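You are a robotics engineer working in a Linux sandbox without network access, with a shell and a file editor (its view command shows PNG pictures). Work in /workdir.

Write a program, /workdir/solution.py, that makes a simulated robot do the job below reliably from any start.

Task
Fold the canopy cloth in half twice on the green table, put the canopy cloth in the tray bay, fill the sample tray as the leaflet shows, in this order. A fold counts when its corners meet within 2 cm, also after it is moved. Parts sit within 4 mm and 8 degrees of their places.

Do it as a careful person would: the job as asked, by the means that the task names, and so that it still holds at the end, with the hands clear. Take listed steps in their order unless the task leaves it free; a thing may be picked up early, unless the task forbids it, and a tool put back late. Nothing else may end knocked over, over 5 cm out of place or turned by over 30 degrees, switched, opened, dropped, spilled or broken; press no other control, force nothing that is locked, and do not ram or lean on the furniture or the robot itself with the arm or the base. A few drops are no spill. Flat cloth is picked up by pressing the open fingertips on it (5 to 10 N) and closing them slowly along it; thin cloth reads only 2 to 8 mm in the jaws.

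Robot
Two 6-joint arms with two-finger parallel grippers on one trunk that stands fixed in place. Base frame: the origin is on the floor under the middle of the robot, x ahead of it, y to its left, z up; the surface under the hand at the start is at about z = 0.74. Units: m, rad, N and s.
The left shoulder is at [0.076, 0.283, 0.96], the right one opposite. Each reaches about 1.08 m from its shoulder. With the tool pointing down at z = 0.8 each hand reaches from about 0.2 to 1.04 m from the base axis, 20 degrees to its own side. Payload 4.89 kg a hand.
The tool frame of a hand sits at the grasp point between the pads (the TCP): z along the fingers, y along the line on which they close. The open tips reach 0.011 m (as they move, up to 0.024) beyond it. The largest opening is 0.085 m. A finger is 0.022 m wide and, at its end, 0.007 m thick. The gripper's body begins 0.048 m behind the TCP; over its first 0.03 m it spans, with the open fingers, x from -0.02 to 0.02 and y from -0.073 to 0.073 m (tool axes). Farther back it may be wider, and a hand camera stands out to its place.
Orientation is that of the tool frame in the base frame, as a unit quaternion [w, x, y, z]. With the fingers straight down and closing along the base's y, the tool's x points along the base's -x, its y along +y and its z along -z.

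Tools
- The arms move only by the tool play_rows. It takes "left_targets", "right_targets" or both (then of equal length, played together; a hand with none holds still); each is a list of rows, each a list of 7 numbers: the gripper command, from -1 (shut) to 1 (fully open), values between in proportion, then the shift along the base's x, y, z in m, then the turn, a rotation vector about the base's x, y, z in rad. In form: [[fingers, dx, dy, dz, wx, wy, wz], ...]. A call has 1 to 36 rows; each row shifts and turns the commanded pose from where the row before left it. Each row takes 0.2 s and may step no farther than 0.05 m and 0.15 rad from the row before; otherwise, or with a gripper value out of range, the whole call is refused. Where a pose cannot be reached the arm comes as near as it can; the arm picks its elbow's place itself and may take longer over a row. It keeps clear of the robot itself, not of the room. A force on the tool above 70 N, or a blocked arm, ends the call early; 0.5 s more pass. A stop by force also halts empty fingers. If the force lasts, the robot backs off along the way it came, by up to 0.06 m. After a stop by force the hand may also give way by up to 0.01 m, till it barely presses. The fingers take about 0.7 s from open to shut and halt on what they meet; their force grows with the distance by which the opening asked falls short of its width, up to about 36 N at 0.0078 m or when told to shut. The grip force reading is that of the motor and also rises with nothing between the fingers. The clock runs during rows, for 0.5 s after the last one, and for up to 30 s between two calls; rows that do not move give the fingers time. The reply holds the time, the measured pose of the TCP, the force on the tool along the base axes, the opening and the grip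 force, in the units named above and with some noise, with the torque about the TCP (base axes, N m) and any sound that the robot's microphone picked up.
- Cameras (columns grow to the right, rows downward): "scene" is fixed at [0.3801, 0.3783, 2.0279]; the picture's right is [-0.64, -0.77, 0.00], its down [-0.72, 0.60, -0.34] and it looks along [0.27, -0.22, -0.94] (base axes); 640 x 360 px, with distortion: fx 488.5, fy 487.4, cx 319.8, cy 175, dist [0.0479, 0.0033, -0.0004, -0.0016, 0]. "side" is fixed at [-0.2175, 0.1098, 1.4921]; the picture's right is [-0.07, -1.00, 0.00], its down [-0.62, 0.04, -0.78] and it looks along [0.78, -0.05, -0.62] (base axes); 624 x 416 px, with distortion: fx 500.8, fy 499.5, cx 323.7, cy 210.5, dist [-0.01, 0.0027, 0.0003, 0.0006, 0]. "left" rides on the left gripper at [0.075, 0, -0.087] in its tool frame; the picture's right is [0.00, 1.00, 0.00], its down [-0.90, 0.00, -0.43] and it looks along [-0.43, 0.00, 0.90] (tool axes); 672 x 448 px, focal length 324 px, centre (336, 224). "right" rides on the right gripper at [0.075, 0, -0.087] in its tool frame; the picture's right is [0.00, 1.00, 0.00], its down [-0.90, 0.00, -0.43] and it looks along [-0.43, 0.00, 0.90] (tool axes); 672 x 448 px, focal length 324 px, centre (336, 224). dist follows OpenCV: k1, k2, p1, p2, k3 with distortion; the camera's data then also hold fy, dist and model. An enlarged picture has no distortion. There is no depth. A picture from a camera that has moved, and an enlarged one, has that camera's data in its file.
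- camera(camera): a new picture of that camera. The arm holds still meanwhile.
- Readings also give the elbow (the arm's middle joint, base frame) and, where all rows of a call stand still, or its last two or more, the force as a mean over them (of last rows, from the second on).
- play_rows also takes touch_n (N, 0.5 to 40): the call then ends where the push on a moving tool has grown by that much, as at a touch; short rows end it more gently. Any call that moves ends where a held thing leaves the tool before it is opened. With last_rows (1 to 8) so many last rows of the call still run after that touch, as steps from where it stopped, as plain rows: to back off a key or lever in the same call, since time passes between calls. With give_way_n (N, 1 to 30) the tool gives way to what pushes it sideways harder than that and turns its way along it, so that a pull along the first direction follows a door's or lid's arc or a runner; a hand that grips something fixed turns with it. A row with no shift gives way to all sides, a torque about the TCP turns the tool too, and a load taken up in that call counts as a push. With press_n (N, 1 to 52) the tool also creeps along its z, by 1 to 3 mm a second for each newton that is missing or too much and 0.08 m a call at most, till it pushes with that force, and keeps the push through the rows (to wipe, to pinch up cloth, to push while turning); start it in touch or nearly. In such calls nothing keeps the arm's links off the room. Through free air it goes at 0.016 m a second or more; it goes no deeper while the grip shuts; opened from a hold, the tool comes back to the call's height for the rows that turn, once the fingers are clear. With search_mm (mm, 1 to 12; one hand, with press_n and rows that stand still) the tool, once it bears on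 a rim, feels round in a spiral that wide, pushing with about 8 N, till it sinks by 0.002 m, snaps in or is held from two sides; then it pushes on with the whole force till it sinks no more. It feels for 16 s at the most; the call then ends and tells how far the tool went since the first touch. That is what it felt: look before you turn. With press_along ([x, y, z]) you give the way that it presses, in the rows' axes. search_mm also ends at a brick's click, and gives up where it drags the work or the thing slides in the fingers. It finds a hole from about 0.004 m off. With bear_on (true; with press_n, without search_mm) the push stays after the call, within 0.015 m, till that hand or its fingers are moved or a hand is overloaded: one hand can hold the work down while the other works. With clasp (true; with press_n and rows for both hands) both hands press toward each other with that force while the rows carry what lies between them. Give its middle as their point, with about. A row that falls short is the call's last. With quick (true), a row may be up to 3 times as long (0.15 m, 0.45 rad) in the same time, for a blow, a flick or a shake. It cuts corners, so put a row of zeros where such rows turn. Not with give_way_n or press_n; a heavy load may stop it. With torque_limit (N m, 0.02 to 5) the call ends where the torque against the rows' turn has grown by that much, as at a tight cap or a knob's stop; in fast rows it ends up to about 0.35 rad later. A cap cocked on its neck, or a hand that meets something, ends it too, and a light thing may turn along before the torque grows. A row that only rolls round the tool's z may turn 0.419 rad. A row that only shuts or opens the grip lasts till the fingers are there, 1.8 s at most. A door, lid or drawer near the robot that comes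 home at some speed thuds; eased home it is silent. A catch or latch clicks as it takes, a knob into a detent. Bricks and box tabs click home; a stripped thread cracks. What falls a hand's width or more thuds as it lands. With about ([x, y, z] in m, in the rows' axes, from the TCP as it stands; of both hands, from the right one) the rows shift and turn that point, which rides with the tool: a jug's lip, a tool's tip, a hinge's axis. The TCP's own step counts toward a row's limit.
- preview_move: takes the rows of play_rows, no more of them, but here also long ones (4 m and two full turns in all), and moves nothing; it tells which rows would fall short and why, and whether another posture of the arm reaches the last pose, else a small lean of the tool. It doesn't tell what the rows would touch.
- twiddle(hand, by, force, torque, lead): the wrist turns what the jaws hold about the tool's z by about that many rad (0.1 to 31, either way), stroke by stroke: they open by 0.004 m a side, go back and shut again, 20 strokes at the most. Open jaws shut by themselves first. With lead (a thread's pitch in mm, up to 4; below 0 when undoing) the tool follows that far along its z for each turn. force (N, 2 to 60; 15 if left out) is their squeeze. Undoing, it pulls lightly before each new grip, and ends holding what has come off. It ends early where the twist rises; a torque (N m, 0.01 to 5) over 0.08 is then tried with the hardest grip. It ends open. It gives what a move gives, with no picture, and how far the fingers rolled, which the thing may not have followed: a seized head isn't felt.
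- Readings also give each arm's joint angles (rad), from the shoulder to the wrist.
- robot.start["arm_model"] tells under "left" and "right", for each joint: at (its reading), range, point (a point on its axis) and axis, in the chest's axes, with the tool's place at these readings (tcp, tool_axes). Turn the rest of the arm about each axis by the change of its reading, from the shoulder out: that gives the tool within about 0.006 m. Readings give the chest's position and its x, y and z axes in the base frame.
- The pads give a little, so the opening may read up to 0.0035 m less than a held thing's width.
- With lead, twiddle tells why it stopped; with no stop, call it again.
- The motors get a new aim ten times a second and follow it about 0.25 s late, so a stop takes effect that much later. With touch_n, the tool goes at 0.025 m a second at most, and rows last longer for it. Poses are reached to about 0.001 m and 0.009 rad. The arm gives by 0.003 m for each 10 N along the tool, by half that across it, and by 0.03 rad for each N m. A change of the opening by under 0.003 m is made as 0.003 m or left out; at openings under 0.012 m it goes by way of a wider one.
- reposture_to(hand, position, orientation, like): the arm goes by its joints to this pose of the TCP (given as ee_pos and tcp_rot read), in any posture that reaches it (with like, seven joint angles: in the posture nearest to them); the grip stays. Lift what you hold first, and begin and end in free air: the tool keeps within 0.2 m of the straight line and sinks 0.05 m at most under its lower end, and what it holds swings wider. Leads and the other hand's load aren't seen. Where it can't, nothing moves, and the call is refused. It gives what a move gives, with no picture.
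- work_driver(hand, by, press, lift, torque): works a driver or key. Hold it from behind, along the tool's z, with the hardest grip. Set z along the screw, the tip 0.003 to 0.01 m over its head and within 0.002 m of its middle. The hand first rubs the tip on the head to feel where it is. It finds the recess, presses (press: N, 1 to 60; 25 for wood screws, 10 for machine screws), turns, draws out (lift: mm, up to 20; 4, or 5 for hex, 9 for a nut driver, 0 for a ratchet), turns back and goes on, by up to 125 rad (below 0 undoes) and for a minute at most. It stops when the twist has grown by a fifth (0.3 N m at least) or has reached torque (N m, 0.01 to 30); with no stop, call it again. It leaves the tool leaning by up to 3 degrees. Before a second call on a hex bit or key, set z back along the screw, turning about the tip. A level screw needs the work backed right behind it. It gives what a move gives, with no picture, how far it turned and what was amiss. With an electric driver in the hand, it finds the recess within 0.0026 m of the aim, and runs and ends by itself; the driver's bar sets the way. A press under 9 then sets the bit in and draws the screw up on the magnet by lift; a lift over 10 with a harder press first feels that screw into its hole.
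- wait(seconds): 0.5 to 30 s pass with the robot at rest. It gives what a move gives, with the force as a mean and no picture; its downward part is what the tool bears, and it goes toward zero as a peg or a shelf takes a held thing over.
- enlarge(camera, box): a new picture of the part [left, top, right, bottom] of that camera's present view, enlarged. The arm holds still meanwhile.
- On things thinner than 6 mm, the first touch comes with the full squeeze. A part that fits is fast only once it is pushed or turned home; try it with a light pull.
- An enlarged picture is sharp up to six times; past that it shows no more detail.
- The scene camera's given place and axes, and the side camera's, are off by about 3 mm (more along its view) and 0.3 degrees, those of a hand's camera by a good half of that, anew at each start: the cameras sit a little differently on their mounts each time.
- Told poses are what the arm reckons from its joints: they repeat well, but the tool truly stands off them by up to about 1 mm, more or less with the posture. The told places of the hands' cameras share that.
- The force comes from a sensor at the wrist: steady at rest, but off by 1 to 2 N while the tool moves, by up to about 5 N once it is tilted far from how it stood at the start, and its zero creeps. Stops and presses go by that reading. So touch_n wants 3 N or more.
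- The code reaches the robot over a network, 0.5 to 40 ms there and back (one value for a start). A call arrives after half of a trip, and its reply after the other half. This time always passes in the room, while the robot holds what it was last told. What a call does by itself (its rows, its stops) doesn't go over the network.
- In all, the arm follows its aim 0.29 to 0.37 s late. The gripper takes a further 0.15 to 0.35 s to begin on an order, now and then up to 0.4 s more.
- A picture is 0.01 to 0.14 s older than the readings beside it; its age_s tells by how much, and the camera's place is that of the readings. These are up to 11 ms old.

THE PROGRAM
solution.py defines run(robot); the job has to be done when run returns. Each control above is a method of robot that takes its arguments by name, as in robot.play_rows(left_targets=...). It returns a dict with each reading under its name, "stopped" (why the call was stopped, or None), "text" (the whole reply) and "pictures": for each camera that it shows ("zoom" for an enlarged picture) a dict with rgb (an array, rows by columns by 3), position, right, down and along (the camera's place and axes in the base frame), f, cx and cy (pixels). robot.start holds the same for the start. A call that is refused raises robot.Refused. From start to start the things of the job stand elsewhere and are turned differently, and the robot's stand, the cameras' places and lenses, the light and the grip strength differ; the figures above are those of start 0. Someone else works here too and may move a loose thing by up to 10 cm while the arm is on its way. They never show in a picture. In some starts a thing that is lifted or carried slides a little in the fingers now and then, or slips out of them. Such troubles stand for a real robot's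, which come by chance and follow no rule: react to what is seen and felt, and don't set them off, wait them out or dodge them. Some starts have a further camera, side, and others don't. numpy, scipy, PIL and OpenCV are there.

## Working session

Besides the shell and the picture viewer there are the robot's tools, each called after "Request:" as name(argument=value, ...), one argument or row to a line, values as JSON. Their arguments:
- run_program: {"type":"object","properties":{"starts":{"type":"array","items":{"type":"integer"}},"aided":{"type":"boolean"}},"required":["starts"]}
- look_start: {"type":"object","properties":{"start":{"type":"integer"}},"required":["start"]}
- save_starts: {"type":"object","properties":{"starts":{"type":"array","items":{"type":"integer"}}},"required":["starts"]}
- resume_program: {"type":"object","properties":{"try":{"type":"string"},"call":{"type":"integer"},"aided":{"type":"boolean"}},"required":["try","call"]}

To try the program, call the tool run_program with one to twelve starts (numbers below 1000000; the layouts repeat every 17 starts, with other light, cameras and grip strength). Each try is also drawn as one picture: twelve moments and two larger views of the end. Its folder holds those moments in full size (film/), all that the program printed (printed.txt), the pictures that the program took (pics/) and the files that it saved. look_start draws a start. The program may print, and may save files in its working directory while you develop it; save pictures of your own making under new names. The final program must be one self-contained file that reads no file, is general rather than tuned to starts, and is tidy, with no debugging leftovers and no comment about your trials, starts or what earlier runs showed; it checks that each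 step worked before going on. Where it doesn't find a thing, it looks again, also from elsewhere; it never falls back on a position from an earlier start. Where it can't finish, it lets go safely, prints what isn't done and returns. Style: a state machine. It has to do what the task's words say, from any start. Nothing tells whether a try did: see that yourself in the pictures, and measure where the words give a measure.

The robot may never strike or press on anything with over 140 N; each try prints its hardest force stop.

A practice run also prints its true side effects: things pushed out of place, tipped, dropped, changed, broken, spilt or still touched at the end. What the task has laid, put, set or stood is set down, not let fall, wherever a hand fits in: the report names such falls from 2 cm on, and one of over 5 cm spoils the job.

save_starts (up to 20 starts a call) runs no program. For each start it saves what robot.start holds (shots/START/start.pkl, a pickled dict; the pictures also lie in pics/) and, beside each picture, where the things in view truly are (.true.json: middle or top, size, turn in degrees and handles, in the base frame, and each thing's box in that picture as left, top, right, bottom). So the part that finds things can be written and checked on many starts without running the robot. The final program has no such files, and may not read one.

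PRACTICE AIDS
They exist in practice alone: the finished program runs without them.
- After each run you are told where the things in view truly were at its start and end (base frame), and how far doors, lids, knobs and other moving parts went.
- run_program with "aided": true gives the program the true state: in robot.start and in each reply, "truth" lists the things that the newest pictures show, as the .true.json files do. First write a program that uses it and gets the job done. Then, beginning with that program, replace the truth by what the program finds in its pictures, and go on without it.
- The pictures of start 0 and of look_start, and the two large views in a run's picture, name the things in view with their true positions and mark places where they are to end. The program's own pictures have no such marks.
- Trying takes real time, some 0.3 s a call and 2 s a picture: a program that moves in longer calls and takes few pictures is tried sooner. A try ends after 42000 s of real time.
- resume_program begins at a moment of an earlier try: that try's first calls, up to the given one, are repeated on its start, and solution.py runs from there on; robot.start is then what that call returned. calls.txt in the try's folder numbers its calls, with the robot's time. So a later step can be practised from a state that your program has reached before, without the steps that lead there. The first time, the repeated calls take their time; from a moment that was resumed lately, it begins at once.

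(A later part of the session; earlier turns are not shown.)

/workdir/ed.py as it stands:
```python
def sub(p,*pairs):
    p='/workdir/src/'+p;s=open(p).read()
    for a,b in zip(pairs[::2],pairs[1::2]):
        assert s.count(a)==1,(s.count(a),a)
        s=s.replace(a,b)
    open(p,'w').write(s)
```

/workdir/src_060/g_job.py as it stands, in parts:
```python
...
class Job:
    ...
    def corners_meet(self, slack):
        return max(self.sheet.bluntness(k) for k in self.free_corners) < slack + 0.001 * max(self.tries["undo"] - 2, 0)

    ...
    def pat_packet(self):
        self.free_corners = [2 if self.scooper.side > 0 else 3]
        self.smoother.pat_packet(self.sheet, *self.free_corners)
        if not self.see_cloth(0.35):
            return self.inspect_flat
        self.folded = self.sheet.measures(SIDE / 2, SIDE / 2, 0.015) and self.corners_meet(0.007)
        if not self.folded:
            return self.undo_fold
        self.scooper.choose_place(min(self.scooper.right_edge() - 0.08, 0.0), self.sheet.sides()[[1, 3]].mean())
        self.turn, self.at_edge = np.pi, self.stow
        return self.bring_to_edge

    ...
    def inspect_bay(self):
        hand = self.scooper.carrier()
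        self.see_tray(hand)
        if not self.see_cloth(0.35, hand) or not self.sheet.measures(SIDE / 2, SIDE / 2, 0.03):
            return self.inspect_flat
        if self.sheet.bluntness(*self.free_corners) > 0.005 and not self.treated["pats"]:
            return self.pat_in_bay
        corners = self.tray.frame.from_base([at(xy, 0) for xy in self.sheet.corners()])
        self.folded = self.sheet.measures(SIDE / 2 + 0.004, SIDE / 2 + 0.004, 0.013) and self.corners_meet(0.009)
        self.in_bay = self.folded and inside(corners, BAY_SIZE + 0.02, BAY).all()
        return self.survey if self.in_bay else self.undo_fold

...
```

```bash
cd /workdir && python - <<'E'
from ed import sub
sub('g_job.py','slack + 0.001 * max(self.tries["undo"] - 2, 0)','slack + 0.0005 * max(self.tries["undo"] - 2, 0)',
 'and self.corners_meet(0.007)','and self.corners_meet(0.0062)','and self.corners_meet(0.009)','and self.corners_meet(0.007)')
E
cat src/d_cloth.py | head -400
```

```text
# ---------------------------------------------------------------- handling the cloth

PINCH = 0.036
DOWN = [0.0, 0.0, -1.0]


class Pinch:
    """A hand's pose on the cloth, which finger stays still (+1, -1 or 0 for neither) and its yaw for laying."""

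    def __init__(self, pose, steady=0.0, lay_yaw=None):
        self.pose, self.steady, self.lay_yaw = pose, steady, lay_yaw

    def spot(self):
        return (self.pose.p + finger_length(PINCH) * self.pose.axes[:, 2])[:2]

    def shut(self):
        return self.pose.moved(at(self.steady * PINCH / 2 * left_of(toward(self.pose.yaw)), 0))


class ClothHands:
    """The ways in which the hands take, move and lay the cloth."""

    OPENING = PINCH

    def __init__(self, rig, tray):
        self.rig, self.tray = rig, tray

    def right_edge(self):
        """How far toward the tray the cloth is laid."""
        return min(self.tray.block().points()[:, 0].min() - 0.03, 0.1)

    def level(self, hand, xy, yaw, opening=PINCH, shift=0.0, without=()):
        """The pose with both fingertips down at xy, from which the hand can shift along its jaws, or None."""
        rig = self.rig
        way = toward(yaw) * np.sign(np.cos(yaw - rig.bearing(hand, at(xy, 0))))
        lean = np.zeros(2)
        for spot in (xy + shift * left_of(toward(yaw)), xy):
            pose = rig.tipped(hand, at(spot, 0.004), yaw, lean, way, opening, most=0.85 - norm(lean))
            if pose is None:
                return None
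            lean = pose.lean
        pose = pose.moved(at(unit(lean) * min(norm(lean), 0.3) * 0.012, 0.009 * np.sin(norm(lean)) - 0.004))
        return pose if rig.room(hand, pose, opening, without) > 0.002 else None

    def across(self, hand, xy, way):
        """The handiest yaw at which the jaws close along way."""
        bearing = self.rig.bearing(hand, at(xy, 0))
        return bearing + wrap(heading(way) + np.pi / 2 - bearing, np.pi)

    def hover(self, hand, pose, height):
        """The pose over the given one, leaning more if the reach asks for it."""
        tip = pose.p + finger_length(0.0) * pose.axes[:, 2] + height * UP
        return self.rig.tipped(hand, tip, pose.yaw, pose.lean) or pose.backed(height)

    def touch_down(self, poses):
        """Lowers each hand from just over its pose till it touches."""
        for hand, pose in poses.items():
            self.rig.go(hand, pose.moved(-0.008 * UP), touch_n=4)

    def work_jaws(self, grips, start, end, force):
        """Shuts or opens the fingers slowly while they press on the cloth."""
        rig = self.rig
        openings = [start, *np.linspace(start, end, 1 + round(abs(end - start) / 0.0065)), end, end]
        rows = {}
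        for hand, grip in grips.items():
            steady = grip.steady * left_of(toward(rig.pose(hand).yaw))
            rows[hand] = [rig.row(hand, at(steady * (before - after) / 2, 0), jaws=after)
                          for before, after in zip(openings, openings[1:])]
            rig.jaws[hand] = end
        if not rig.play(rows, press_n=force, press_along=DOWN):
            rig.set_jaws({hand: end for hand in grips})

    def approach(self, grips):
        self.rig.move({hand: [self.hover(hand, grip.pose, 0.14)] for hand, grip in grips.items()},
                      jaws={hand: self.OPENING for hand in grips})

    def come_down(self, poses):
        self.rig.move({hand: [pose.moved(0.04 * UP), pose.moved(0.014 * UP)] for hand, pose in poses.items()})
        self.touch_down(poses)

    def hold_down(self, hand):
        self.rig.play({hand: [self.rig.row(hand)] * 3}, press_n=8, press_along=DOWN, bear_on=True)

    def gather(self, grips):
        for hand, grip in grips.items():
            self.work_jaws({hand: grip}, self.OPENING, 0.0, 7.5)

    def pinch(self, grips):
        """Pinches the cloth up from over it and lifts it a little; unless all hands hold it, they let go again."""
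        rig = self.rig
        self.come_down({hand: grip.pose for hand, grip in grips.items()})
        self.gather(grips)
        rig.move({hand: [rig.pose(hand).moved(0.02 * UP)] for hand in grips}, speed=0.1)
        held = self.holding(grips)
        if len(held) < len(grips):
            self.unpinch(held)
            self.leave(grips)
        return len(held) == len(grips)

    def holds(self, hand):
        return self.rig.width(hand) > 0.0006

    def holding(self, grips):
        return {hand: grip for hand, grip in grips.items() if self.holds(hand)}

    def unpinch(self, grips, stroke=False):
        """Sets the pinched cloth down and opens each pinch out again; with stroke, on to the cloth's edge."""
        rig = self.rig
        for hand in grips:
            self.touch_down({hand: rig.pose(hand).moved(-rig.tip(hand)[2] * UP)})
        for hand, grip in grips.items():
            self.work_jaws({hand: grip}, 0.0, PINCH + 0.01, 4)
            outward = -grip.steady * left_of(toward(rig.pose(hand).yaw))
            if stroke and len(grips) > 1 and outward[0] * OUTWARD[hand] > 0.9:
                rig.go(hand, rig.pose(hand).moved(at(0.032 * outward, 0)), speed=0.04, press_n=3, press_along=DOWN)
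                if hand == "left":
                    self.hold_down(hand)

    def rise(self, hands, height):
        self.rig.insist({hand: [self.hover(hand, self.rig.pose(hand), z) for z in (0.03, height)] for hand in hands})

    def leave(self, hands):
        rig = self.rig
        if any(rig.jaws[hand] < 0.018 for hand in hands):
            rig.set_jaws({hand: max(rig.jaws[hand], PINCH) for hand in hands})
        self.rise(hands, 0.12)

    def slide(self, hand, sheet, opening, track):
        """Presses the open fingertips on the cloth's middle and takes it along a track of (xy, turn), if it can."""
        rig = self.rig
        track = [(sheet.middle, 0.0)] + track
        yaws = rig.bearing(hand, at(track[-1][0], 0)) - track[-1][1] / 2 + np.radians(np.arange(-75, 76, 15))

        def footing(k):
            soles = sheet.middle + np.outer([-1, 1], left_of(toward(yaws[k]))) * (opening / 2 + 0.003)
            return min(sheet.grid.read(sheet.depth, soles).min(), 0.025) - 0.001 * abs(k - 5)

        for k in sorted(range(len(yaws)), key=footing, reverse=True):
            poses = [self.level(hand, xy, yaws[k] + turn, opening) for xy, turn in track]
            if all(poses):
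                break
        else:
            return False
        rig.go(hand, self.hover(hand, poses[0], 0.1), poses[0].moved(0.03 * UP), jaws=opening)
        rig.go(hand, poses[0].moved(-0.008 * UP), touch_n=3)
        lift = (rig.pose(hand).p - poses[0].p)[2]
        rig.go(hand, *[pose.moved(lift * UP) for pose in poses[1:]], speed=0.07, turn=0.6, press_n=3, press_along=DOWN)
        self.rise([hand], 0.1)
        return True


class Smoother(ClothHands):
    """Opens and flattens edges and corners that are curled or turned over."""

    PATS = [(0.065, 0.012), (0.038, 0.012), (0.02, 0.028), (0.008, 0.008)]

    def _pat(self, hand, spots, way, travel, floor=0.0):
        """Presses the shut fingertips on these spots, going that far along way as they come down."""
        rig, yaw, poses = self.rig, self.across(hand, spots[0], way), []
        for xy in spots:
            over = rig.tipped(hand, at(xy - travel * way, floor + 0.022), yaw, most=0.8)
            pose = over and rig.tipped(hand, at(xy, floor), yaw, over.lean, most=0.2)
            if pose and min(rig.room(hand, p, without=["tray"] * (floor > 0)) for p in (over, pose)) > 0.002:
                poses.append((over, pose))
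        for k, (over, pose) in enumerate(poses):
            rig.go(hand, self.hover(hand, rig.pose(hand), 0.022) if k else self.hover(hand, over, 0.05), over, jaws=0.0)
            rig.go(hand, pose.moved(0.002 * UP), pose.moved(-0.004 * UP), touch_n=4)
        if poses:
            self.rise([hand], 0.07)

    def _sweep(self, xy, way, first, last, lean, force):
        """One fingertip holds the cloth down at xy while the jaws open along way; a lean lifts the other off it."""
        rig, hand = self.rig, "left"
        yaw = self.across(hand, xy, way)
        steady = -np.sign(way @ left_of(toward(yaw)))
        pose = self.level(hand, xy + first / 2 * way, yaw, first, steady * (first - last) / 2)
        openings = [opening for opening in np.arange(last, first + 0.009, -0.005).round(3)
                    if pose and rig.room(hand, pose.moved(at((opening - first) / 2 * way, 0)), opening) > 0.003]
        if openings:
            pose = Pose(pose.p, yaw, pose.lean + lean * way)
            rig.go(hand, self.hover(hand, pose, 0.05), pose.moved(0.018 * UP), jaws=first)
            self.touch_down({hand: pose})
            self.work_jaws({hand: Pinch(pose, steady)}, first, openings[0], force)
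            self.rise([hand], 0.05)

    @staticmethod
    def _corner(sheet, k):
        """A place on the outline at the corner that a fingertip covers, the way outward and what is lacking."""
        xy, lack = sheet.lacks(k)[0]
        aside = left_of(unit(lack))
        return xy + 0.014 * (unit(sheet.middle - xy) @ aside) * aside, unit(lack), norm(lack)

    def ease_out(self, sheet, k):
        """A corner that lacks little has mostly a pleat; one that lacks much is turned over."""
        if sheet.flaws()[k] < 0.014:
            self.stretch_out(sheet, k, PINCH)
        else:
            self.brush_out(sheet, k)

    def stretch_out(self, sheet, k, span=0.05):
        """Draws a pleat at the corner out."""
        xy, way, _ = self._corner(sheet, k)
        self._sweep(xy - (0.011 + span) * way, way, span, span + 0.02, 0.0, 10)

    def pat_out(self, sheet, k):
        """Flattens a corner that is curled up."""
        xy, way, lack = self._corner(sheet, k)
        self._pat("left", [xy - 0.015 * way, xy + (lack - 0.006) * way], way, 0.012)

    def brush_out(self, sheet, k):
        """Opens a corner that is turned over on top, and its edges."""
        hems = [(xy, unit(lack), norm(lack)) for xy, lack in sheet.lacks(k)[1:] if norm(lack) > 0.009]
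        for xy, way, lack in [self._corner(sheet, k)] + hems:
            length = max(2 * lack + 0.036, 0.068)
            self._sweep(xy + (lack - length) * way, way, 0.013, min(length, 0.08), 0.04, 7)

    def square_up(self, sheet, skew):
        """Draws the cloth out along the diagonal that is too short by skew."""
        rig = self.rig
        ends = sheet.corners()[[3, 1] if skew > 0 else [0, 2]]
        way = unit(ends[0] - ends[1])
        spots = {hand: xy + 0.06 * OUTWARD[hand] * way for hand, xy in zip(HANDS, ends)}
        poses = {hand: self.level(hand, xy, rig.bearing(hand, at(xy, 0))) for hand, xy in spots.items()}
        if all(poses.values()) and rig.apart(poses, PINCH) > 0.015:
            self.approach({hand: Pinch(pose) for hand, pose in poses.items()})
            self.come_down(poses)
            self.hold_down("right")
            pull = min(abs(skew) + 0.003, 0.022) * way
            rig.go("left", rig.pose("left").moved(at(pull, 0)), speed=0.012, press_n=5, press_along=DOWN)
            self.leave(HANDS)

    def _pats(self, sheet, k):
        """Spots along the packet's near or far end up to its corner k, and the way out over that end."""
        corners = sheet.corners()
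        along, inward = (unit(corners[j] - corners[k]) for j in (1 - k, 3 - k))
        return corners[k] + np.dot(self.PATS, [along, inward]), -inward

    def pat_packet(self, sheet, k):
        """Flattens the end of the packet that was turned over, toward its free corners at k."""
        self._pat("left", *self._pats(sheet, k), 0.008)

    def pat_in_bay(self, hand, sheet, k):
        """Flattens the free corners at k of the packet in the bay."""
        (spots, way), tray, room = self._pats(sheet, k), self.tray, BAY_SIZE / 2 - 0.018
        spots = tray.frame.from_base([at(xy, 0) for xy in spots[2:]])
        self._pat(hand, [tray.place(np.clip(p[:2], BAY - room, BAY + room))[:2] for p in spots], way, 0.008, FLOOR)


class Spreader(ClothHands):
    """Opens the cloth out: both hands take the two likeliest corners, draw it taut and lay it."""

    FAR_EDGE = -0.03
    YAWS = ((90, 270), (180,))
    LIFT = [(-0.12, 0.32), (-0.22, 0.32)]
    TRAIL = [(-0.24, 0.33), (-0.22, 0.25), (-0.08, 0.06), (-0.04, 0.03)]
    # After so many lays that leave the cloth doubled, its layers are parted.
    PATIENCE = 5

    def __init__(self, rig, tray):
        super().__init__(rig, tray)
        self.forget()

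    def forget(self):
        self.known, self.taken = [], []
        self.laid, self.slid, self.stalled = False, None, False
        self.slides = self.misses = self.doubled = 0

    def unfold(self, sheet):
        """Starts anew on a cloth that lies folded along its near side, with its far corners bare."""
        self.forget()
        corners = sheet.corners()
        self.taken, self.known = list(corners[:2]), [(xy, 1.0) for xy in corners[2:]]

    def peel_next(self, corners):
        """Starts anew on a cloth whose own corners lie on each other at these places."""
        self.forget()
        self.known, self.doubled = [(xy, 1.2) for xy in corners], self.PATIENCE

    def advance(self, sheet):
        """One step toward a flat cloth; gives the place where the cloth then lies."""
        self.doubled = self.doubled + self.laid if sheet.area < 0.58 * SIDE ** 2 else 0
        self._recall(sheet)
        if self.doubled >= self.PATIENCE or self.tray.block().beside(sheet.middle) < 0.03:
            return self._fetch(sheet)
        pairs = self._pairs(sheet)
        for merit, a, b in pairs:
            if merit < pairs[0][0] - (0.15, 0.5, 9.0)[min(self.slides, 2)]:
                break
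            grips = self._grips(sheet, a, b)
            if grips:
                self.stalled = sheet.open
                return self._take(grips, dict(zip(HANDS, (a, b))))
        if pairs and self.slides < 2 and self._arrange(sheet, *pairs[0][1:]):
            return self.rig.tip("left")[:2]
        for tip in sorted(sheet.tips(), key=lambda t: -self._worth(t) - 3 * norm(t.xy - sheet.middle)):
            grip = self._grip("left", sheet, tip, 0.0)
            if grip:
                return self._take({"left": grip}, {"left": tip})
        return self._fetch(sheet)

    def _recall(self, sheet):
        """Brings what is known of the corners up to date: what trails behind a lay is nearly always one."""
        if self.slid:
            follow = self.slid[0].carried_to(sheet, self.slid[1])
            self.known = [(follow(xy), value) for xy, value in self.known]
            self.taken = [follow(xy) for xy in self.taken]
        if self.laid:
            free = [tip.xy for tip in sheet.tips() if all(norm(tip.xy - xy) > 0.09 for xy in self.taken)]
            if free:
                tail = max(free, key=lambda xy: min(norm(xy - held) for held in self.taken))
                depth = self.FAR_EDGE - tail[1]
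                self.known += [(xy, 0.85 if xy is tail else 0.3 + 0.45 * ((self.FAR_EDGE - xy[1]) / depth) ** 4)
                               for xy in free if xy is tail or xy[1] < self.FAR_EDGE - 0.6 * depth]
        self.slid, self.laid = None, False

    def _worth(self, tip):
        """How likely the tip is one of the cloth's own corners."""
        near = [(norm(xy - tip.xy), value) for xy, value in self.known if norm(xy - tip.xy) < 0.045]
        prior = min(near)[1] if near else np.interp(tip.angle, [0.9, 1.7, 2.3], [0.4, 0.15, 0.0])
        return float(max(prior, np.interp(tip.likeness, [0.4, 0.8], [0, 1]))) + 0.15 * tip.likeness

    def _pairs(self, sheet):
        """(merit, left tip, right tip), the best first."""
        found = []
        tips = sheet.tips()
        for a in tips:
            for b in tips:
                line = b.xy - a.xy
                aside = unit(left_of(line)) @ (a.xy - sheet.middle)
                if norm(line) < 0.15 or aside < -0.015:
                    continue
                diagonal = norm(line) > np.interp(aside, [0.0, 0.03, 0.06], [0.2, 0.265, SIDE + 0.007])
                merit = self._worth(a) + self._worth(b) + 3 * min(norm(line), 0.26) - 0.06 * abs(heading(line))
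                merit -= 0.7 * diagonal
                if self.taken and all(min(norm(tip.xy - xy) for xy in self.taken) < 0.05 for tip in (a, b)):
                    merit -= 0.1 if sheet.open and not self.stalled else 0.9
                found.append((merit, a, b))
        return sorted(found, key=lambda pair: -pair[0])

    def _lay_spot(self, hand, yaw):
        """Where the hand lays its corner down when it stands at this yaw."""
        slant = abs(np.sin(yaw))
        x = self.right_edge() - np.interp(slant, [0.0, 0.7, 1.0], [0.025, 0.04, 0.07])
        y = self.FAR_EDGE - np.interp(slant, [0.0, 0.7, 1.0], [0.032, 0.028, 0.012])
        return np.array([x - 0.19 * (hand == "left"), y])

    def _lay_yaws(self, hand):
        """Jaws along the held edge leave it smoothest; they turn from there only as the reach asks for it."""
        for yaws in self.YAWS:
            good = [yaw for yaw in np.radians(yaws) if self.level(hand, self._lay_spot(hand, yaw), yaw)]
            if good:
                return good
        return []

    def _grip(self, hand, sheet, tip, slant):
        """The pinch nearest to the tip that has both fingertips on the cloth, or None."""
        spots = Grid(tip.xy - 0.06, tip.xy + 0.06, 0.002).points()[..., :2].reshape(-1, 2)
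        turn = slant + wrap(heading(tip.inward) - heading([-OUTWARD[hand], -1.0]) - slant)
        options = []
        for lay_yaw in self._lay_yaws(hand):
            for skew in np.radians([0, -15, 15, -30, 30, -45, 45]):
                yaw = lay_yaw + turn + skew
                soles = turned([(u, side * (PINCH / 2 + v)) for u in (-0.006, 0.006) for v in (0.0015, 0.0055)
                                for side in (-1, 1)], yaw)
                good = spots[sheet.grid.read(sheet.depth, spots[:, None] + soles).min(1) >= 0.0035 + 0.004 * self.misses]
                roll = wrap(lay_yaw - self.rig.bearing(hand, at(self._lay_spot(hand, lay_yaw), 0))) + turn + skew
                if len(good) and abs(roll) < Rig.ROLL:
                    xy = good[np.linalg.norm(good - tip.xy, axis=1).argmin()]
                    cost = norm(xy - tip.xy) + 0.02 * abs(skew) * tip.likeness + 0.002 * abs(roll)
                    options.append((cost, xy, yaw, lay_yaw))
        for _, xy, yaw, lay_yaw in sorted(options, key=lambda option: option[0]):
            steady = np.sign((xy - tip.xy) @ left_of(toward(yaw)))
            pose = self.level(hand, xy, yaw, shift=steady * PINCH / 2)
            if pose and xy[1] > FRONT + 0.02:
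                return Pinch(pose, steady, lay_yaw)
        return None

    def _grips(self, sheet, a, b):
        slant = heading(b.xy - a.xy)
        if abs(slant) > 1.1:
            return None
        grips = {hand: self._grip(hand, sheet, tip, slant) for hand, tip in zip(HANDS, (a, b))}
        return grips if all(grips.values()) and self._gap(grips) > 0.015 else None

    def _gap(self, grips):
        """The least gap between the arms, from these pinches till the cloth hangs before the robot."""
        rig = self.rig
        shut = {hand: grip.shut() for hand, grip in grips.items()}
        ends = self._paths(grips, self._slack_span(shut), self.LIFT)
        ways = {hand: [rig.unwound(hand, pose) for pose in (self.hover(hand, shut[hand], 0.14), ends[hand][0])] for hand in grips}
        return min(rig.apart({hand: grip.pose for hand, grip in grips.items()}, PINCH), rig.apart(shut),
                   *(rig.apart({hand: a.blend(b, s) for hand, (a, b) in ways.items()}) for s in np.linspace(0, 1, 6)))

    @staticmethod
    def _slack_span(poses):
        tips = [pose.p + finger_length(0.0) * pose.axes[:, 2] for pose in poses.values()]
        return max(norm(tips[0] - tips[-1]) - 0.01, 0.145)
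```

```bash
cd /workdir && sed -n 401,780p src/d_cloth.py
```

```text
    def _arrange(self, sheet, a, b):
        """Slides the cloth so that these tips lie where the hands can take them."""
        outline, edge = sheet.outline[::5] - sheet.middle, self.right_edge()

        def excess(turn):
            return turned(outline, turn)[:, 0].max() - turned(b.xy - sheet.middle, turn)[0]

        square = -heading(b.xy - a.xy)
        turn = min(square - np.radians([0, 15, 30]), key=lambda t: excess(t) + 0.03 * abs(t - square))
        ends = turned([a.xy - sheet.middle, b.xy - sheet.middle], turn)
        goal = np.array([edge - min(max(excess(turn) - 0.02, 0), 0.02) - ends[1, 0],
                         min(self.FAR_EDGE - ends[:, 1].max(), -0.1)])
        track = []
        for share in np.linspace(0, 1, 9)[1:]:
            xy = sheet.middle + min(2 * share, 1) * (goal - sheet.middle)
            if share < 1:
                xy -= np.maximum(xy + turned(outline, share * turn).max(0) - [edge + 0.02, 0.07], 0)
            track.append((xy, share * (turn + np.clip(0.3 * turn, -0.4, 0.4) * sheet.area / SIDE ** 2)))
        if not self.slide("left", sheet, 0.075, track):
            return False
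        self.slid, self.slides = (sheet, turn), self.slides + 1
        return True

    def _paths(self, grips, span, way):
        """The poses of the hands, span apart, along a way of (y from where they lay the cloth, z)."""
        rig = self.rig
        spots = {hand: self._lay_spot(hand, grip.lay_yaw) for hand, grip in grips.items()}
        if len(grips) > 1:
            spots["left"][0] = spots["right"][0] - span
        paths = {}
        for hand, grip in grips.items():
            end = self.level(hand, spots[hand] + [0.0, way[-1][0]], grip.lay_yaw, shift=-grip.steady * 0.056)
            leans = [end.lean if end and z < 0.038 else (0.0, 0.0) for _, z in way]
            paths[hand] = [rig.tipped(hand, at(spots[hand] + [0.0, y], z), grip.lay_yaw, lean) or rig.pose(hand)
                           for (y, z), lean in zip(way, leans)]
        return paths

    def _carry(self, grips, span, way, **options):
        """Takes the hands along such a way; gives those that still hold the cloth."""
        self.rig.insist(self._paths(grips, span, way), **options)
        return self.holding(grips)

    def _take(self, grips, tips):
        """Lifts the cloth by these tips, draws it taut and lays it out behind them."""
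        rig = self.rig
        values = {hand: min(self._worth(tip), 1.0) for hand, tip in tips.items()}
        self.approach(grips)
        if not self.pinch(grips):
            self.misses = (self.misses + 1) % 3
            self.taken = self.taken if self.misses else [tip.xy for tip in tips.values()]
            return np.mean([tip.xy for tip in tips.values()], 0) - [0.0, 0.08]
        span = self._slack_span({hand: rig.pose(hand) for hand in grips})
        self.rise(grips, 0.14)
        both = len(self._carry(grips, span, self.LIFT)) > 1
        if both:
            rig.go("left", *[self._paths(grips, wide, self.LIFT)["left"][-1] for wide in np.linspace(span, 0.38, 5)[1:]], touch_n=4)
            span = rig.tip("right")[0] - rig.tip("left")[0] - 0.003
        short = both * float(np.interp(span, [0.26, 0.32], [0.0, 0.06]))
        by_edge = both and min(values.values()) > 0.5 and span < 0.275
        if by_edge:
            way = [(-0.34, 0.31), (-0.335, 0.13), (-0.28, 0.06), (-0.15, 0.04)]
        else:
            way = [(-0.26, 0.29 - short), (-0.21, 0.22 - short), (-0.06 - short, 0.06)]
        held = self._carry(grips, span, way + [(0.008 - short, 0.036), (-short, 0.018)], speed=0.14)
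        spots = {hand: rig.tip(hand)[:2] + [0.03 * OUTWARD[hand], 0.02] for hand in held}
        self.unpinch(held, stroke=by_edge)
        self.leave(grips)
        self.slides, self.misses, self.laid = 0, 0, bool(held)
        self.known = [(xy, 0.9 * values[hand]) for hand, xy in spots.items()]
        self.taken = list(spots.values()) or [tip.xy for tip in tips.values()]
        return np.array([self.right_edge() - 0.15, -0.16])

    def _fetch(self, sheet):
        """Takes the top layer by a corner, or else anywhere, and lays it out on the free table; gives that place or None."""
        rig, x = self.rig, self.right_edge() - 0.11
        spots = [(tip.xy + 0.028 * tip.inward, tip.inward, min(self._worth(tip), 1.0))
                 for tip in sorted(sheet.tips(), key=self._worth, reverse=True)]
        spots += [(sheet.middle + 0.04 * toward(angle), toward(angle), 0.0) for angle in range(6)]
        spots = [spot for spot in spots if sheet.covers([spot[0]])[0] and abs(self.tray.block().beside(spot[0])) > 0.028]
        for (xy, inward, worth), hand, turn in itertools.product(spots[self.misses:], HANDS, (0.0, np.pi)):
            yaw = self.across(hand, xy, inward) + turn
            pose = self.level(hand, xy, yaw, without=["tray"])
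            way = [rig.tipped(hand, [x, y, z], yaw - np.pi / 2 - heading(inward), most=0.8) for y, z in self.TRAIL]
            if pose and all(way) and xy[1] > FRONT + 0.02:
                break
        else:
            return None
        grips = {hand: Pinch(pose)}
        if not self._peel(hand, pose):
            self.leave(grips)
            self.misses += 1
            return sheet.middle
        self.rise(grips, 0.3)
        rig.insist({hand: way}, speed=0.14)
        held, end = self.holding(grips), rig.tip(hand)[:2] + [0.0, 0.025]
        self.unpinch(held)
        self.leave(grips)
        self.forget()
        self.laid, self.known, self.taken = bool(held), [(end, 0.9 * worth)], [end]
        return np.array([x, -0.15])

    def _peel(self, hand, pose):
        """Pinches ever wider till the jaws hold cloth, since the narrowest pinch takes the top layer alone."""
        rig = self.rig
        rig.make_way(hand, self.hover(hand, pose, 0.15))
        for opening in (0.024, 0.027, 0.031, PINCH):
            rig.go(hand, pose.moved(0.04 * UP), jaws=opening)
            self.touch_down({hand: pose})
            self.work_jaws({hand: Pinch(pose)}, opening, 0.0, 5)
            if rig.width(hand) > 0.008:
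                return False
            rig.go(hand, pose.moved(0.04 * UP), speed=0.1)
            if self.holds(hand):
                return True
        return False


class Folder(ClothHands):
    """Folds the cloth in half by lifting it at its middle line with both hands and laying it down on one side."""

    YAWS = {"left": 0.0, "right": np.pi}
    OPENING = 0.028
    UNEVEN = 0.64
    # Ways of (y, z, lean) on which the far or the near half of the hanging cloth comes to lie underneath.
    FAR_UNDER = [(-0.4, 0.15, -0.2), (-0.395, 0.11, -0.2), (-0.34, 0.095, -0.4), (-0.295, 0.08, -0.55),
                 (-0.25, 0.048, -0.7), (-0.205, 0.008, -0.8), (-0.17, 0.04, -0.8)]
    NEAR_UNDER = [(-0.02, 0.15, 0.2), (-0.03, 0.137, 0.2), (-0.13, 0.117, 0.4), (-0.18, 0.092, 0.55),
                  (-0.225, 0.05, 0.7), (-0.27, 0.008, 0.8), (-0.305, 0.04, 0.8)]

    def grips(self, sheet, share=0.5):
        """Pinches just inside the left and right edges, at this share of the way from the near edge, or None."""
        a, b, c, d = sheet.corners()
        spots = {"left": a + share * (d - a), "right": b + share * (c - b)}
        line, grips = spots["right"] - spots["left"], {}
        for hand, xy in spots.items():
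            # A leaning fingertip bears on its outer edge only, so it goes farther in.
            for inset in (0.016, 0.025):
                pose = self.level(hand, xy - inset * OUTWARD[hand] * unit(line), heading(line) + self.YAWS[hand])
                if pose is None or abs(heading(line)) > 0.4:
                    return None
                if not pose.lean.any():
                    break
            grips[hand] = Pinch(pose)
        return grips

    def in_place(self, sheet):
        """Whether the flat cloth lies within reach, clear of the tray and of the table's front."""
        clear = self.tray.block().beside(sheet.outline).min() > 0.015 and sheet.outline[:, 1].min() > FRONT + 0.012
        return clear and abs(sheet.slant()) < 0.25 and bool(self.grips(sheet))

    def centre(self, sheet):
        goal = np.array([self.right_edge() - 0.005 - SIDE / 2, -0.165])
        return self.slide("left", sheet, 0.075, [(goal + sheet.middle - sheet.corners().mean(0), -sheet.slant())])

    def corner_height(self, sheet, k):
        """How high the corner stands, from how far out it seems to lie when seen from either side."""
        rig, corners, seen = self.rig, sheet.corners(), []
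        out = unit(corners[k] - corners[k - 2])
        yaw = self.across("left", corners[k], out)
        for slope in (-0.55, 0.85):
            sight = unit(SIGHT + [0.0, slope * out @ left_of(toward(yaw)), 0.0])
            rig.make_way("left", rig.facing("left", at(corners[k], 0), 0.29, yaw, sight), JAW_MAX)
            view = rig.view("left")
            patch = Sheet(view, corners[k] - 0.04 * out, 0.09, self.tray, 0.0)
            if not patch.found:
                return np.inf
            tip = (patch.outline @ out).max()
            seen.append((tip, (tip - view.eye[:2] @ out) / view.eye[2]))
        return np.divide(*np.subtract(*seen))

    def gather(self, grips):
        self.work_jaws(grips, self.OPENING, 0.0, 7)

    def fold(self, sheet, way, share=0.5):
        """Lifts the cloth at this share from its near edge and lays it on that way; False if it was not lifted."""
        rig, grips = self.rig, self.grips(sheet, share)
        if not grips:
            return False
        spots = {hand: grip.spot() for hand, grip in grips.items()}
        right = self.right_edge() - sheet.grid.read(sheet.depth, [spots["right"]])[0]
        xs = {"left": right - norm(spots["right"] - spots["left"]) + 0.003, "right": right}
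        paths = {hand: self._lay_poses(hand, x, np.multiply(way, [1, 2 * share, 1])) for hand, x in xs.items()}
        if not all(paths.values()):
            return False
        self.approach(grips)
        for hand, grip in grips.items():
            view = rig.view(hand)
            if not sheet.unmoved(view):
                return False
            if share == 0.5:
                grip.pose = self._centred(grip, sheet, view)
        if not self.pinch(grips):
            return False
        rig.move({hand: [self.hover(hand, rig.pose(hand), share * SIDE + 0.015), path[0]] for hand, path in paths.items()}, speed=0.12)
        rig.move({hand: path[1:-1] for hand, path in paths.items()}, speed=0.09)
        rig.set_jaws({hand: 0.025 for hand in grips})
        rig.insist({hand: [path[-1], self.hover(hand, path[-1], 0.1)] for hand, path in paths.items()}, speed=0.12)
        return True

    def _lay_poses(self, hand, x, way):
        """The hand's poses on that way, tipping the ridge over as far as reach and room allow, or None."""
        rig, yaw = self.rig, self.YAWS[hand]
        for most in np.arange(0.8, 0.05, -0.05):
            poses = [rig.tipped(hand, [x, y, z], yaw, (0.0, np.clip(lean, -most, most)), most=0.8) for y, z, lean in way]
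            if all(pose and rig.room(hand, pose, 0.025) > 0.002 for pose in poses):
                return poses
        return None

    def _centred(self, grip, sheet, view):
        """The pose shifted along its jaws onto the cloth's middle line, which runs just beside a stripe."""
        pose, spot = grip.pose, grip.spot()
        way = left_of(toward(pose.yaw))
        beside = np.sign(sheet.stripe_offset(sheet.corners().mean(0), way, 0.05)) * np.ptp(STRIPE_INSETS) / 2
        shift = Sheet(view, spot, 0.1, self.tray).stripe_offset(spot + beside * way, way)
        return pose.moved(at(np.clip(shift, -0.01, 0.01) * way, 0))


class Scooper(ClothHands):
    """Takes all layers of the folded cloth by an end that stands out over the table's front."""

    GAP = 0.003
    TO_CORNER = 0.02
    FLAT = 1.3
    YAW = np.pi
    # The turned end comes down steeply, so that its free corners don't droop, and from their side, so that they trail.
    LANDING = [(0.086, 0.109, 0.2, 0.012), (0.053, 0.087, 0.2, 0.022), (0.031, 0.055, 0.25, 0.026),
               (0.0155, 0.028, 0.35, 0.011), (0.007, 0.015, 0.6, 0.004), (0.003, 0.011, 0.9, 0.0)]

    def __init__(self, rig, tray):
        super().__init__(rig, tray)
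        self.x, self.front, self.depth, self.swings = 0.0, FRONT, SIDE, 0
        # +1 if the strip's open edge lies on the right for the second fold, -1 if on the left.
        self.side = 1

    def choose_place(self, x, depth):
        """Measures the table's front at x, where folded cloth of this depth is to stand out over it."""
        rig = self.rig
        for aside in (0.0, -0.15, 0.15):
            rig.make_way("left", rig.facing("left", [x + aside, -0.255, 0.0], 0.35, np.pi / 2), JAW_MAX)
            front = front_edge(rig.view("left"), x)
            if front:
                break
        self.x, self.front, self.depth, self.swings = x, front or FRONT, depth, 0

    def _wanted_overhang(self):
        """More for the packet than for the strip, as the ends of four layers differ more."""
        return 0.022 if self.depth > 0.75 * SIDE else 0.026

    def goal(self):
        return np.array([self.x, self.front - self._wanted_overhang() + self.depth / 2])

    def overhang(self, sheet):
        return self.depth - (sheet.corners()[2:, 1].mean() - self.front)

    def in_place(self, sheet):
        errors = [self.overhang(sheet) - self._wanted_overhang() + 0.001, sheet.corners()[:, 0].mean() - self.x, sheet.slant()]
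        return (np.abs(errors) < np.multiply([0.007, 0.025, 0.06], max(1.0, self.swings / 4))).all()

    def swing(self, sheet, turn):
        """Slides the folded cloth to where it has room, turns it there till it is square to the table, and on to its place."""
        corners, goal = sheet.corners(), self.goal()
        middle, self.swings = corners.mean(0), self.swings + 1
        if not turn and sheet.outline[:, 1].min() < self.front:
            middle = corners[2:].mean(0) - self.depth / 2 * left_of(toward(sheet.slant()))
        turn -= sheet.slant()
        reach = np.linalg.norm(corners - sheet.middle, axis=1).max()
        pivot = np.array([min(goal[0], self.right_edge() + 0.02 - reach), max(goal[1], FRONT + reach)])
        track = [(pivot, share * turn) for share in np.linspace(0, 1, 5)] if abs(turn) > 0.4 else []
        return self.slide("left", sheet, 0.075, track + [(goal + turned(sheet.middle - middle, turn), turn)])

    @staticmethod
    def _resting(tip, yaw, lean, opening):
        """The pose with the jaws one over the other and the lower fingertip at tip."""
        pose = Pose(tip, yaw, lean)
        lower = pose.axes[:, 1] * -np.sign(pose.axes[2, 1])
        return pose.moved(-finger_length(opening) * pose.axes[:, 2] - opening / 2 * lower)

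    def _work_upper_jaw(self, hand, tip, yaw, lean, openings):
        """Takes the jaws through these openings while the lower fingertip stays at tip."""
        rig = self.rig
        steps = [rig.pose(hand).p] + [self._resting(tip, yaw, lean, opening).p for opening in openings]
        rig.jaws[hand] = openings[-1]
        rig.play({hand: [rig.row(hand, b - a, jaws=opening) for a, b, opening in zip(steps, steps[1:], openings)]
                  + [rig.row(hand)] * 2})

    def _scoop(self, hand, x, sheet):
        """Sweeps the drooping layers up with the lower finger and shuts the jaws; False if they hold nothing."""
        rig, y = self.rig, self.front - self.GAP
        way = [(0.06, 0.1, 0.8), (0.065, 0.0, 1.15), (0.04, -0.04, self.FLAT), (0.0, -0.04, self.FLAT),
               (0.0, -0.022, self.FLAT), (0.007, -0.003, self.FLAT), (0.0, -0.003, self.FLAT)]
        poses = [self._resting([x, y - back, z], self.YAW, (0.0, lean), JAW_MAX) for back, z, lean in way]
        rig.make_way(hand, poses[0], JAW_MAX)
        if not sheet.unmoved(rig.view(hand), self.front + 0.02):
            return False
        rig.go(hand, *poses[1:3])
        rig.go(hand, poses[3], speed=0.08)
        rig.go(hand, *poses[4:], speed=0.03)
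        self._work_upper_jaw(hand, [x, y - 0.001, -0.001], self.YAW, (0.0, self.FLAT), np.linspace(JAW_MAX, 0.0, 9)[1:])
        if rig.width(hand) > 0.001:
            return True
        rig.set_jaws({hand: JAW_MAX})
        rig.go(hand, *poses[1::-1])
        return False

    def _carry(self, hand, poses, speed):
        """Takes the held cloth through these poses; False, with the hand drawn off, if it has lost the cloth."""
        self.rig.go(hand, *poses, speed=speed)
        if self.holds(hand):
            return True
        self.leave([hand])
        return False

    def _let_go(self, hand):
        """Opens the jaws a little and draws the lower finger out from under the cloth."""
        rig = self.rig
        pose = rig.pose(hand)
        self._work_upper_jaw(hand, rig.tip(hand), pose.yaw, pose.lean, [0.008, 0.016])
        out = rig.pose(hand).moved(at(-0.03 * unit(pose.lean), 0.0))
        rig.insist({hand: [self.hover(hand, out, height) for height in (0.022, 0.1)]}, speed=0.1)

    def fold_place(self):
        """The x at which the left hand reaches farthest over the table's front."""
        root = self.rig.frame.from_base(self.rig.arms["left"].root)
        return float(np.clip(root[0] + 0.255, -0.2, self.right_edge() - 0.075))

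    def fold(self, sheet):
        """Turns the strip's near half over onto its far half; False if it was not lifted."""
        rig, hand, corners, side = self.rig, "left", sheet.corners(), self.side
        x, held = corners[:2, 0].mean() + 0.003 * side, self.overhang(sheet) - self.GAP
        if not self._scoop(hand, x, sheet):
            return False
        near, far = corners[[1, 2] if side > 0 else [0, 3]]
        to_corner, radius = abs(near[0] - x) + 0.001, self.depth / 2 - held
        end = Frame([far[0], self.front + 0.008 + self.depth / 2, 0.0], 0.0)

        def over(back, z, lean, aside=0.0):
            tip = end.to_base([side * (aside - to_corner), -back, z])
            return self._resting(tip, self.YAW + end.yaw, turned([0.0, lean], end.yaw), 0.0)

        def arc(degrees, slack):
            angle = np.radians(degrees)
            back, z = (radius - slack) * toward(angle) + [self.depth / 2, 0.0]
            return over(back, z, np.clip(np.pi / 2 - angle - 0.3 * (degrees < 60), -most, 0.85))

        most = next((lean for lean in np.arange(0.9, 0.3, -0.05) if rig.reaches(hand, over(held, 0.011, -lean - 0.04))), 0.3)
        if self._carry(hand, [arc(14, 0.0)], 0.08) and self._carry(hand, [arc(k, 0.004) for k in (25, 45, 70, 90)], 0.1):
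            end = strip_end(rig.view(hand), end, side)
            landing = [over(held + back, z, -min(lean, most), aside) for back, z, lean, aside in self.LANDING]
            if self._carry(hand, landing[:3], 0.08) and self._carry(hand, landing[3:], 0.05):
                self._let_go(hand)
        return True

    def carrier(self):
        """The hand that reaches the bay with the least stretch."""
        return min(HANDS, key=lambda hand: self.rig.posture(hand, Pose(self.tray.place(BAY, 0.1), 0.0, (0.0, 0.5))).stretch)

    def _lay_poses(self, hand, x, near, length):
        """The way on which the hanging packet is laid with its held end at near, as flat as there is room for."""
        rig, turn = self.rig, self.tray.frame.yaw
        for last in np.arange(0.9, 0.45, -0.05):
            way = [(0.115, length + 0.07, 0.5), (0.11, length + 0.005, 0.5), (0.045, 0.068, 0.35 + 0.3 * last),
                   (0.012, 0.038, 0.2 + 0.6 * last), (0.0, 0.018, last)]
            poses = [rig.tipped(hand, self.tray.place([x, near + y], z), self.YAW + turn, turned([0.0, lean], turn))
                     for y, z, lean in way]
            if all(poses) and min(rig.room(hand, pose, 0.018, ["tray"]) for pose in poses) > 0.008:
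                return poses
        return None

    def stow(self, sheet):
        """Lays the packet in the bay; False if it was not lifted."""
        rig, hand, aside = self.rig, self.carrier(), -self.side * self.TO_CORNER
        x, y = sheet.corners()[:, 0].mean() + aside, self.front - self.GAP
        held = self.overhang(sheet) - self.GAP
        lift = [rig.tipped(hand, [x, y + on, z], self.YAW, (0.0, lean)) for on, z, lean in ((0.015, 0.05, 1.2), (0.08, 0.19, 0.5))]
        lay = self._lay_poses(hand, BAY[0] + aside, BAY[1] - self.depth / 2 + held + 0.005, self.depth - held)
        if not lay or not all(lift) or not self._scoop(hand, x, sheet):
            return False
        if self._carry(hand, lift + lay[:1], 0.12) and self._carry(hand, lay[1:], 0.06):
            self._let_go(hand)
        return True
```

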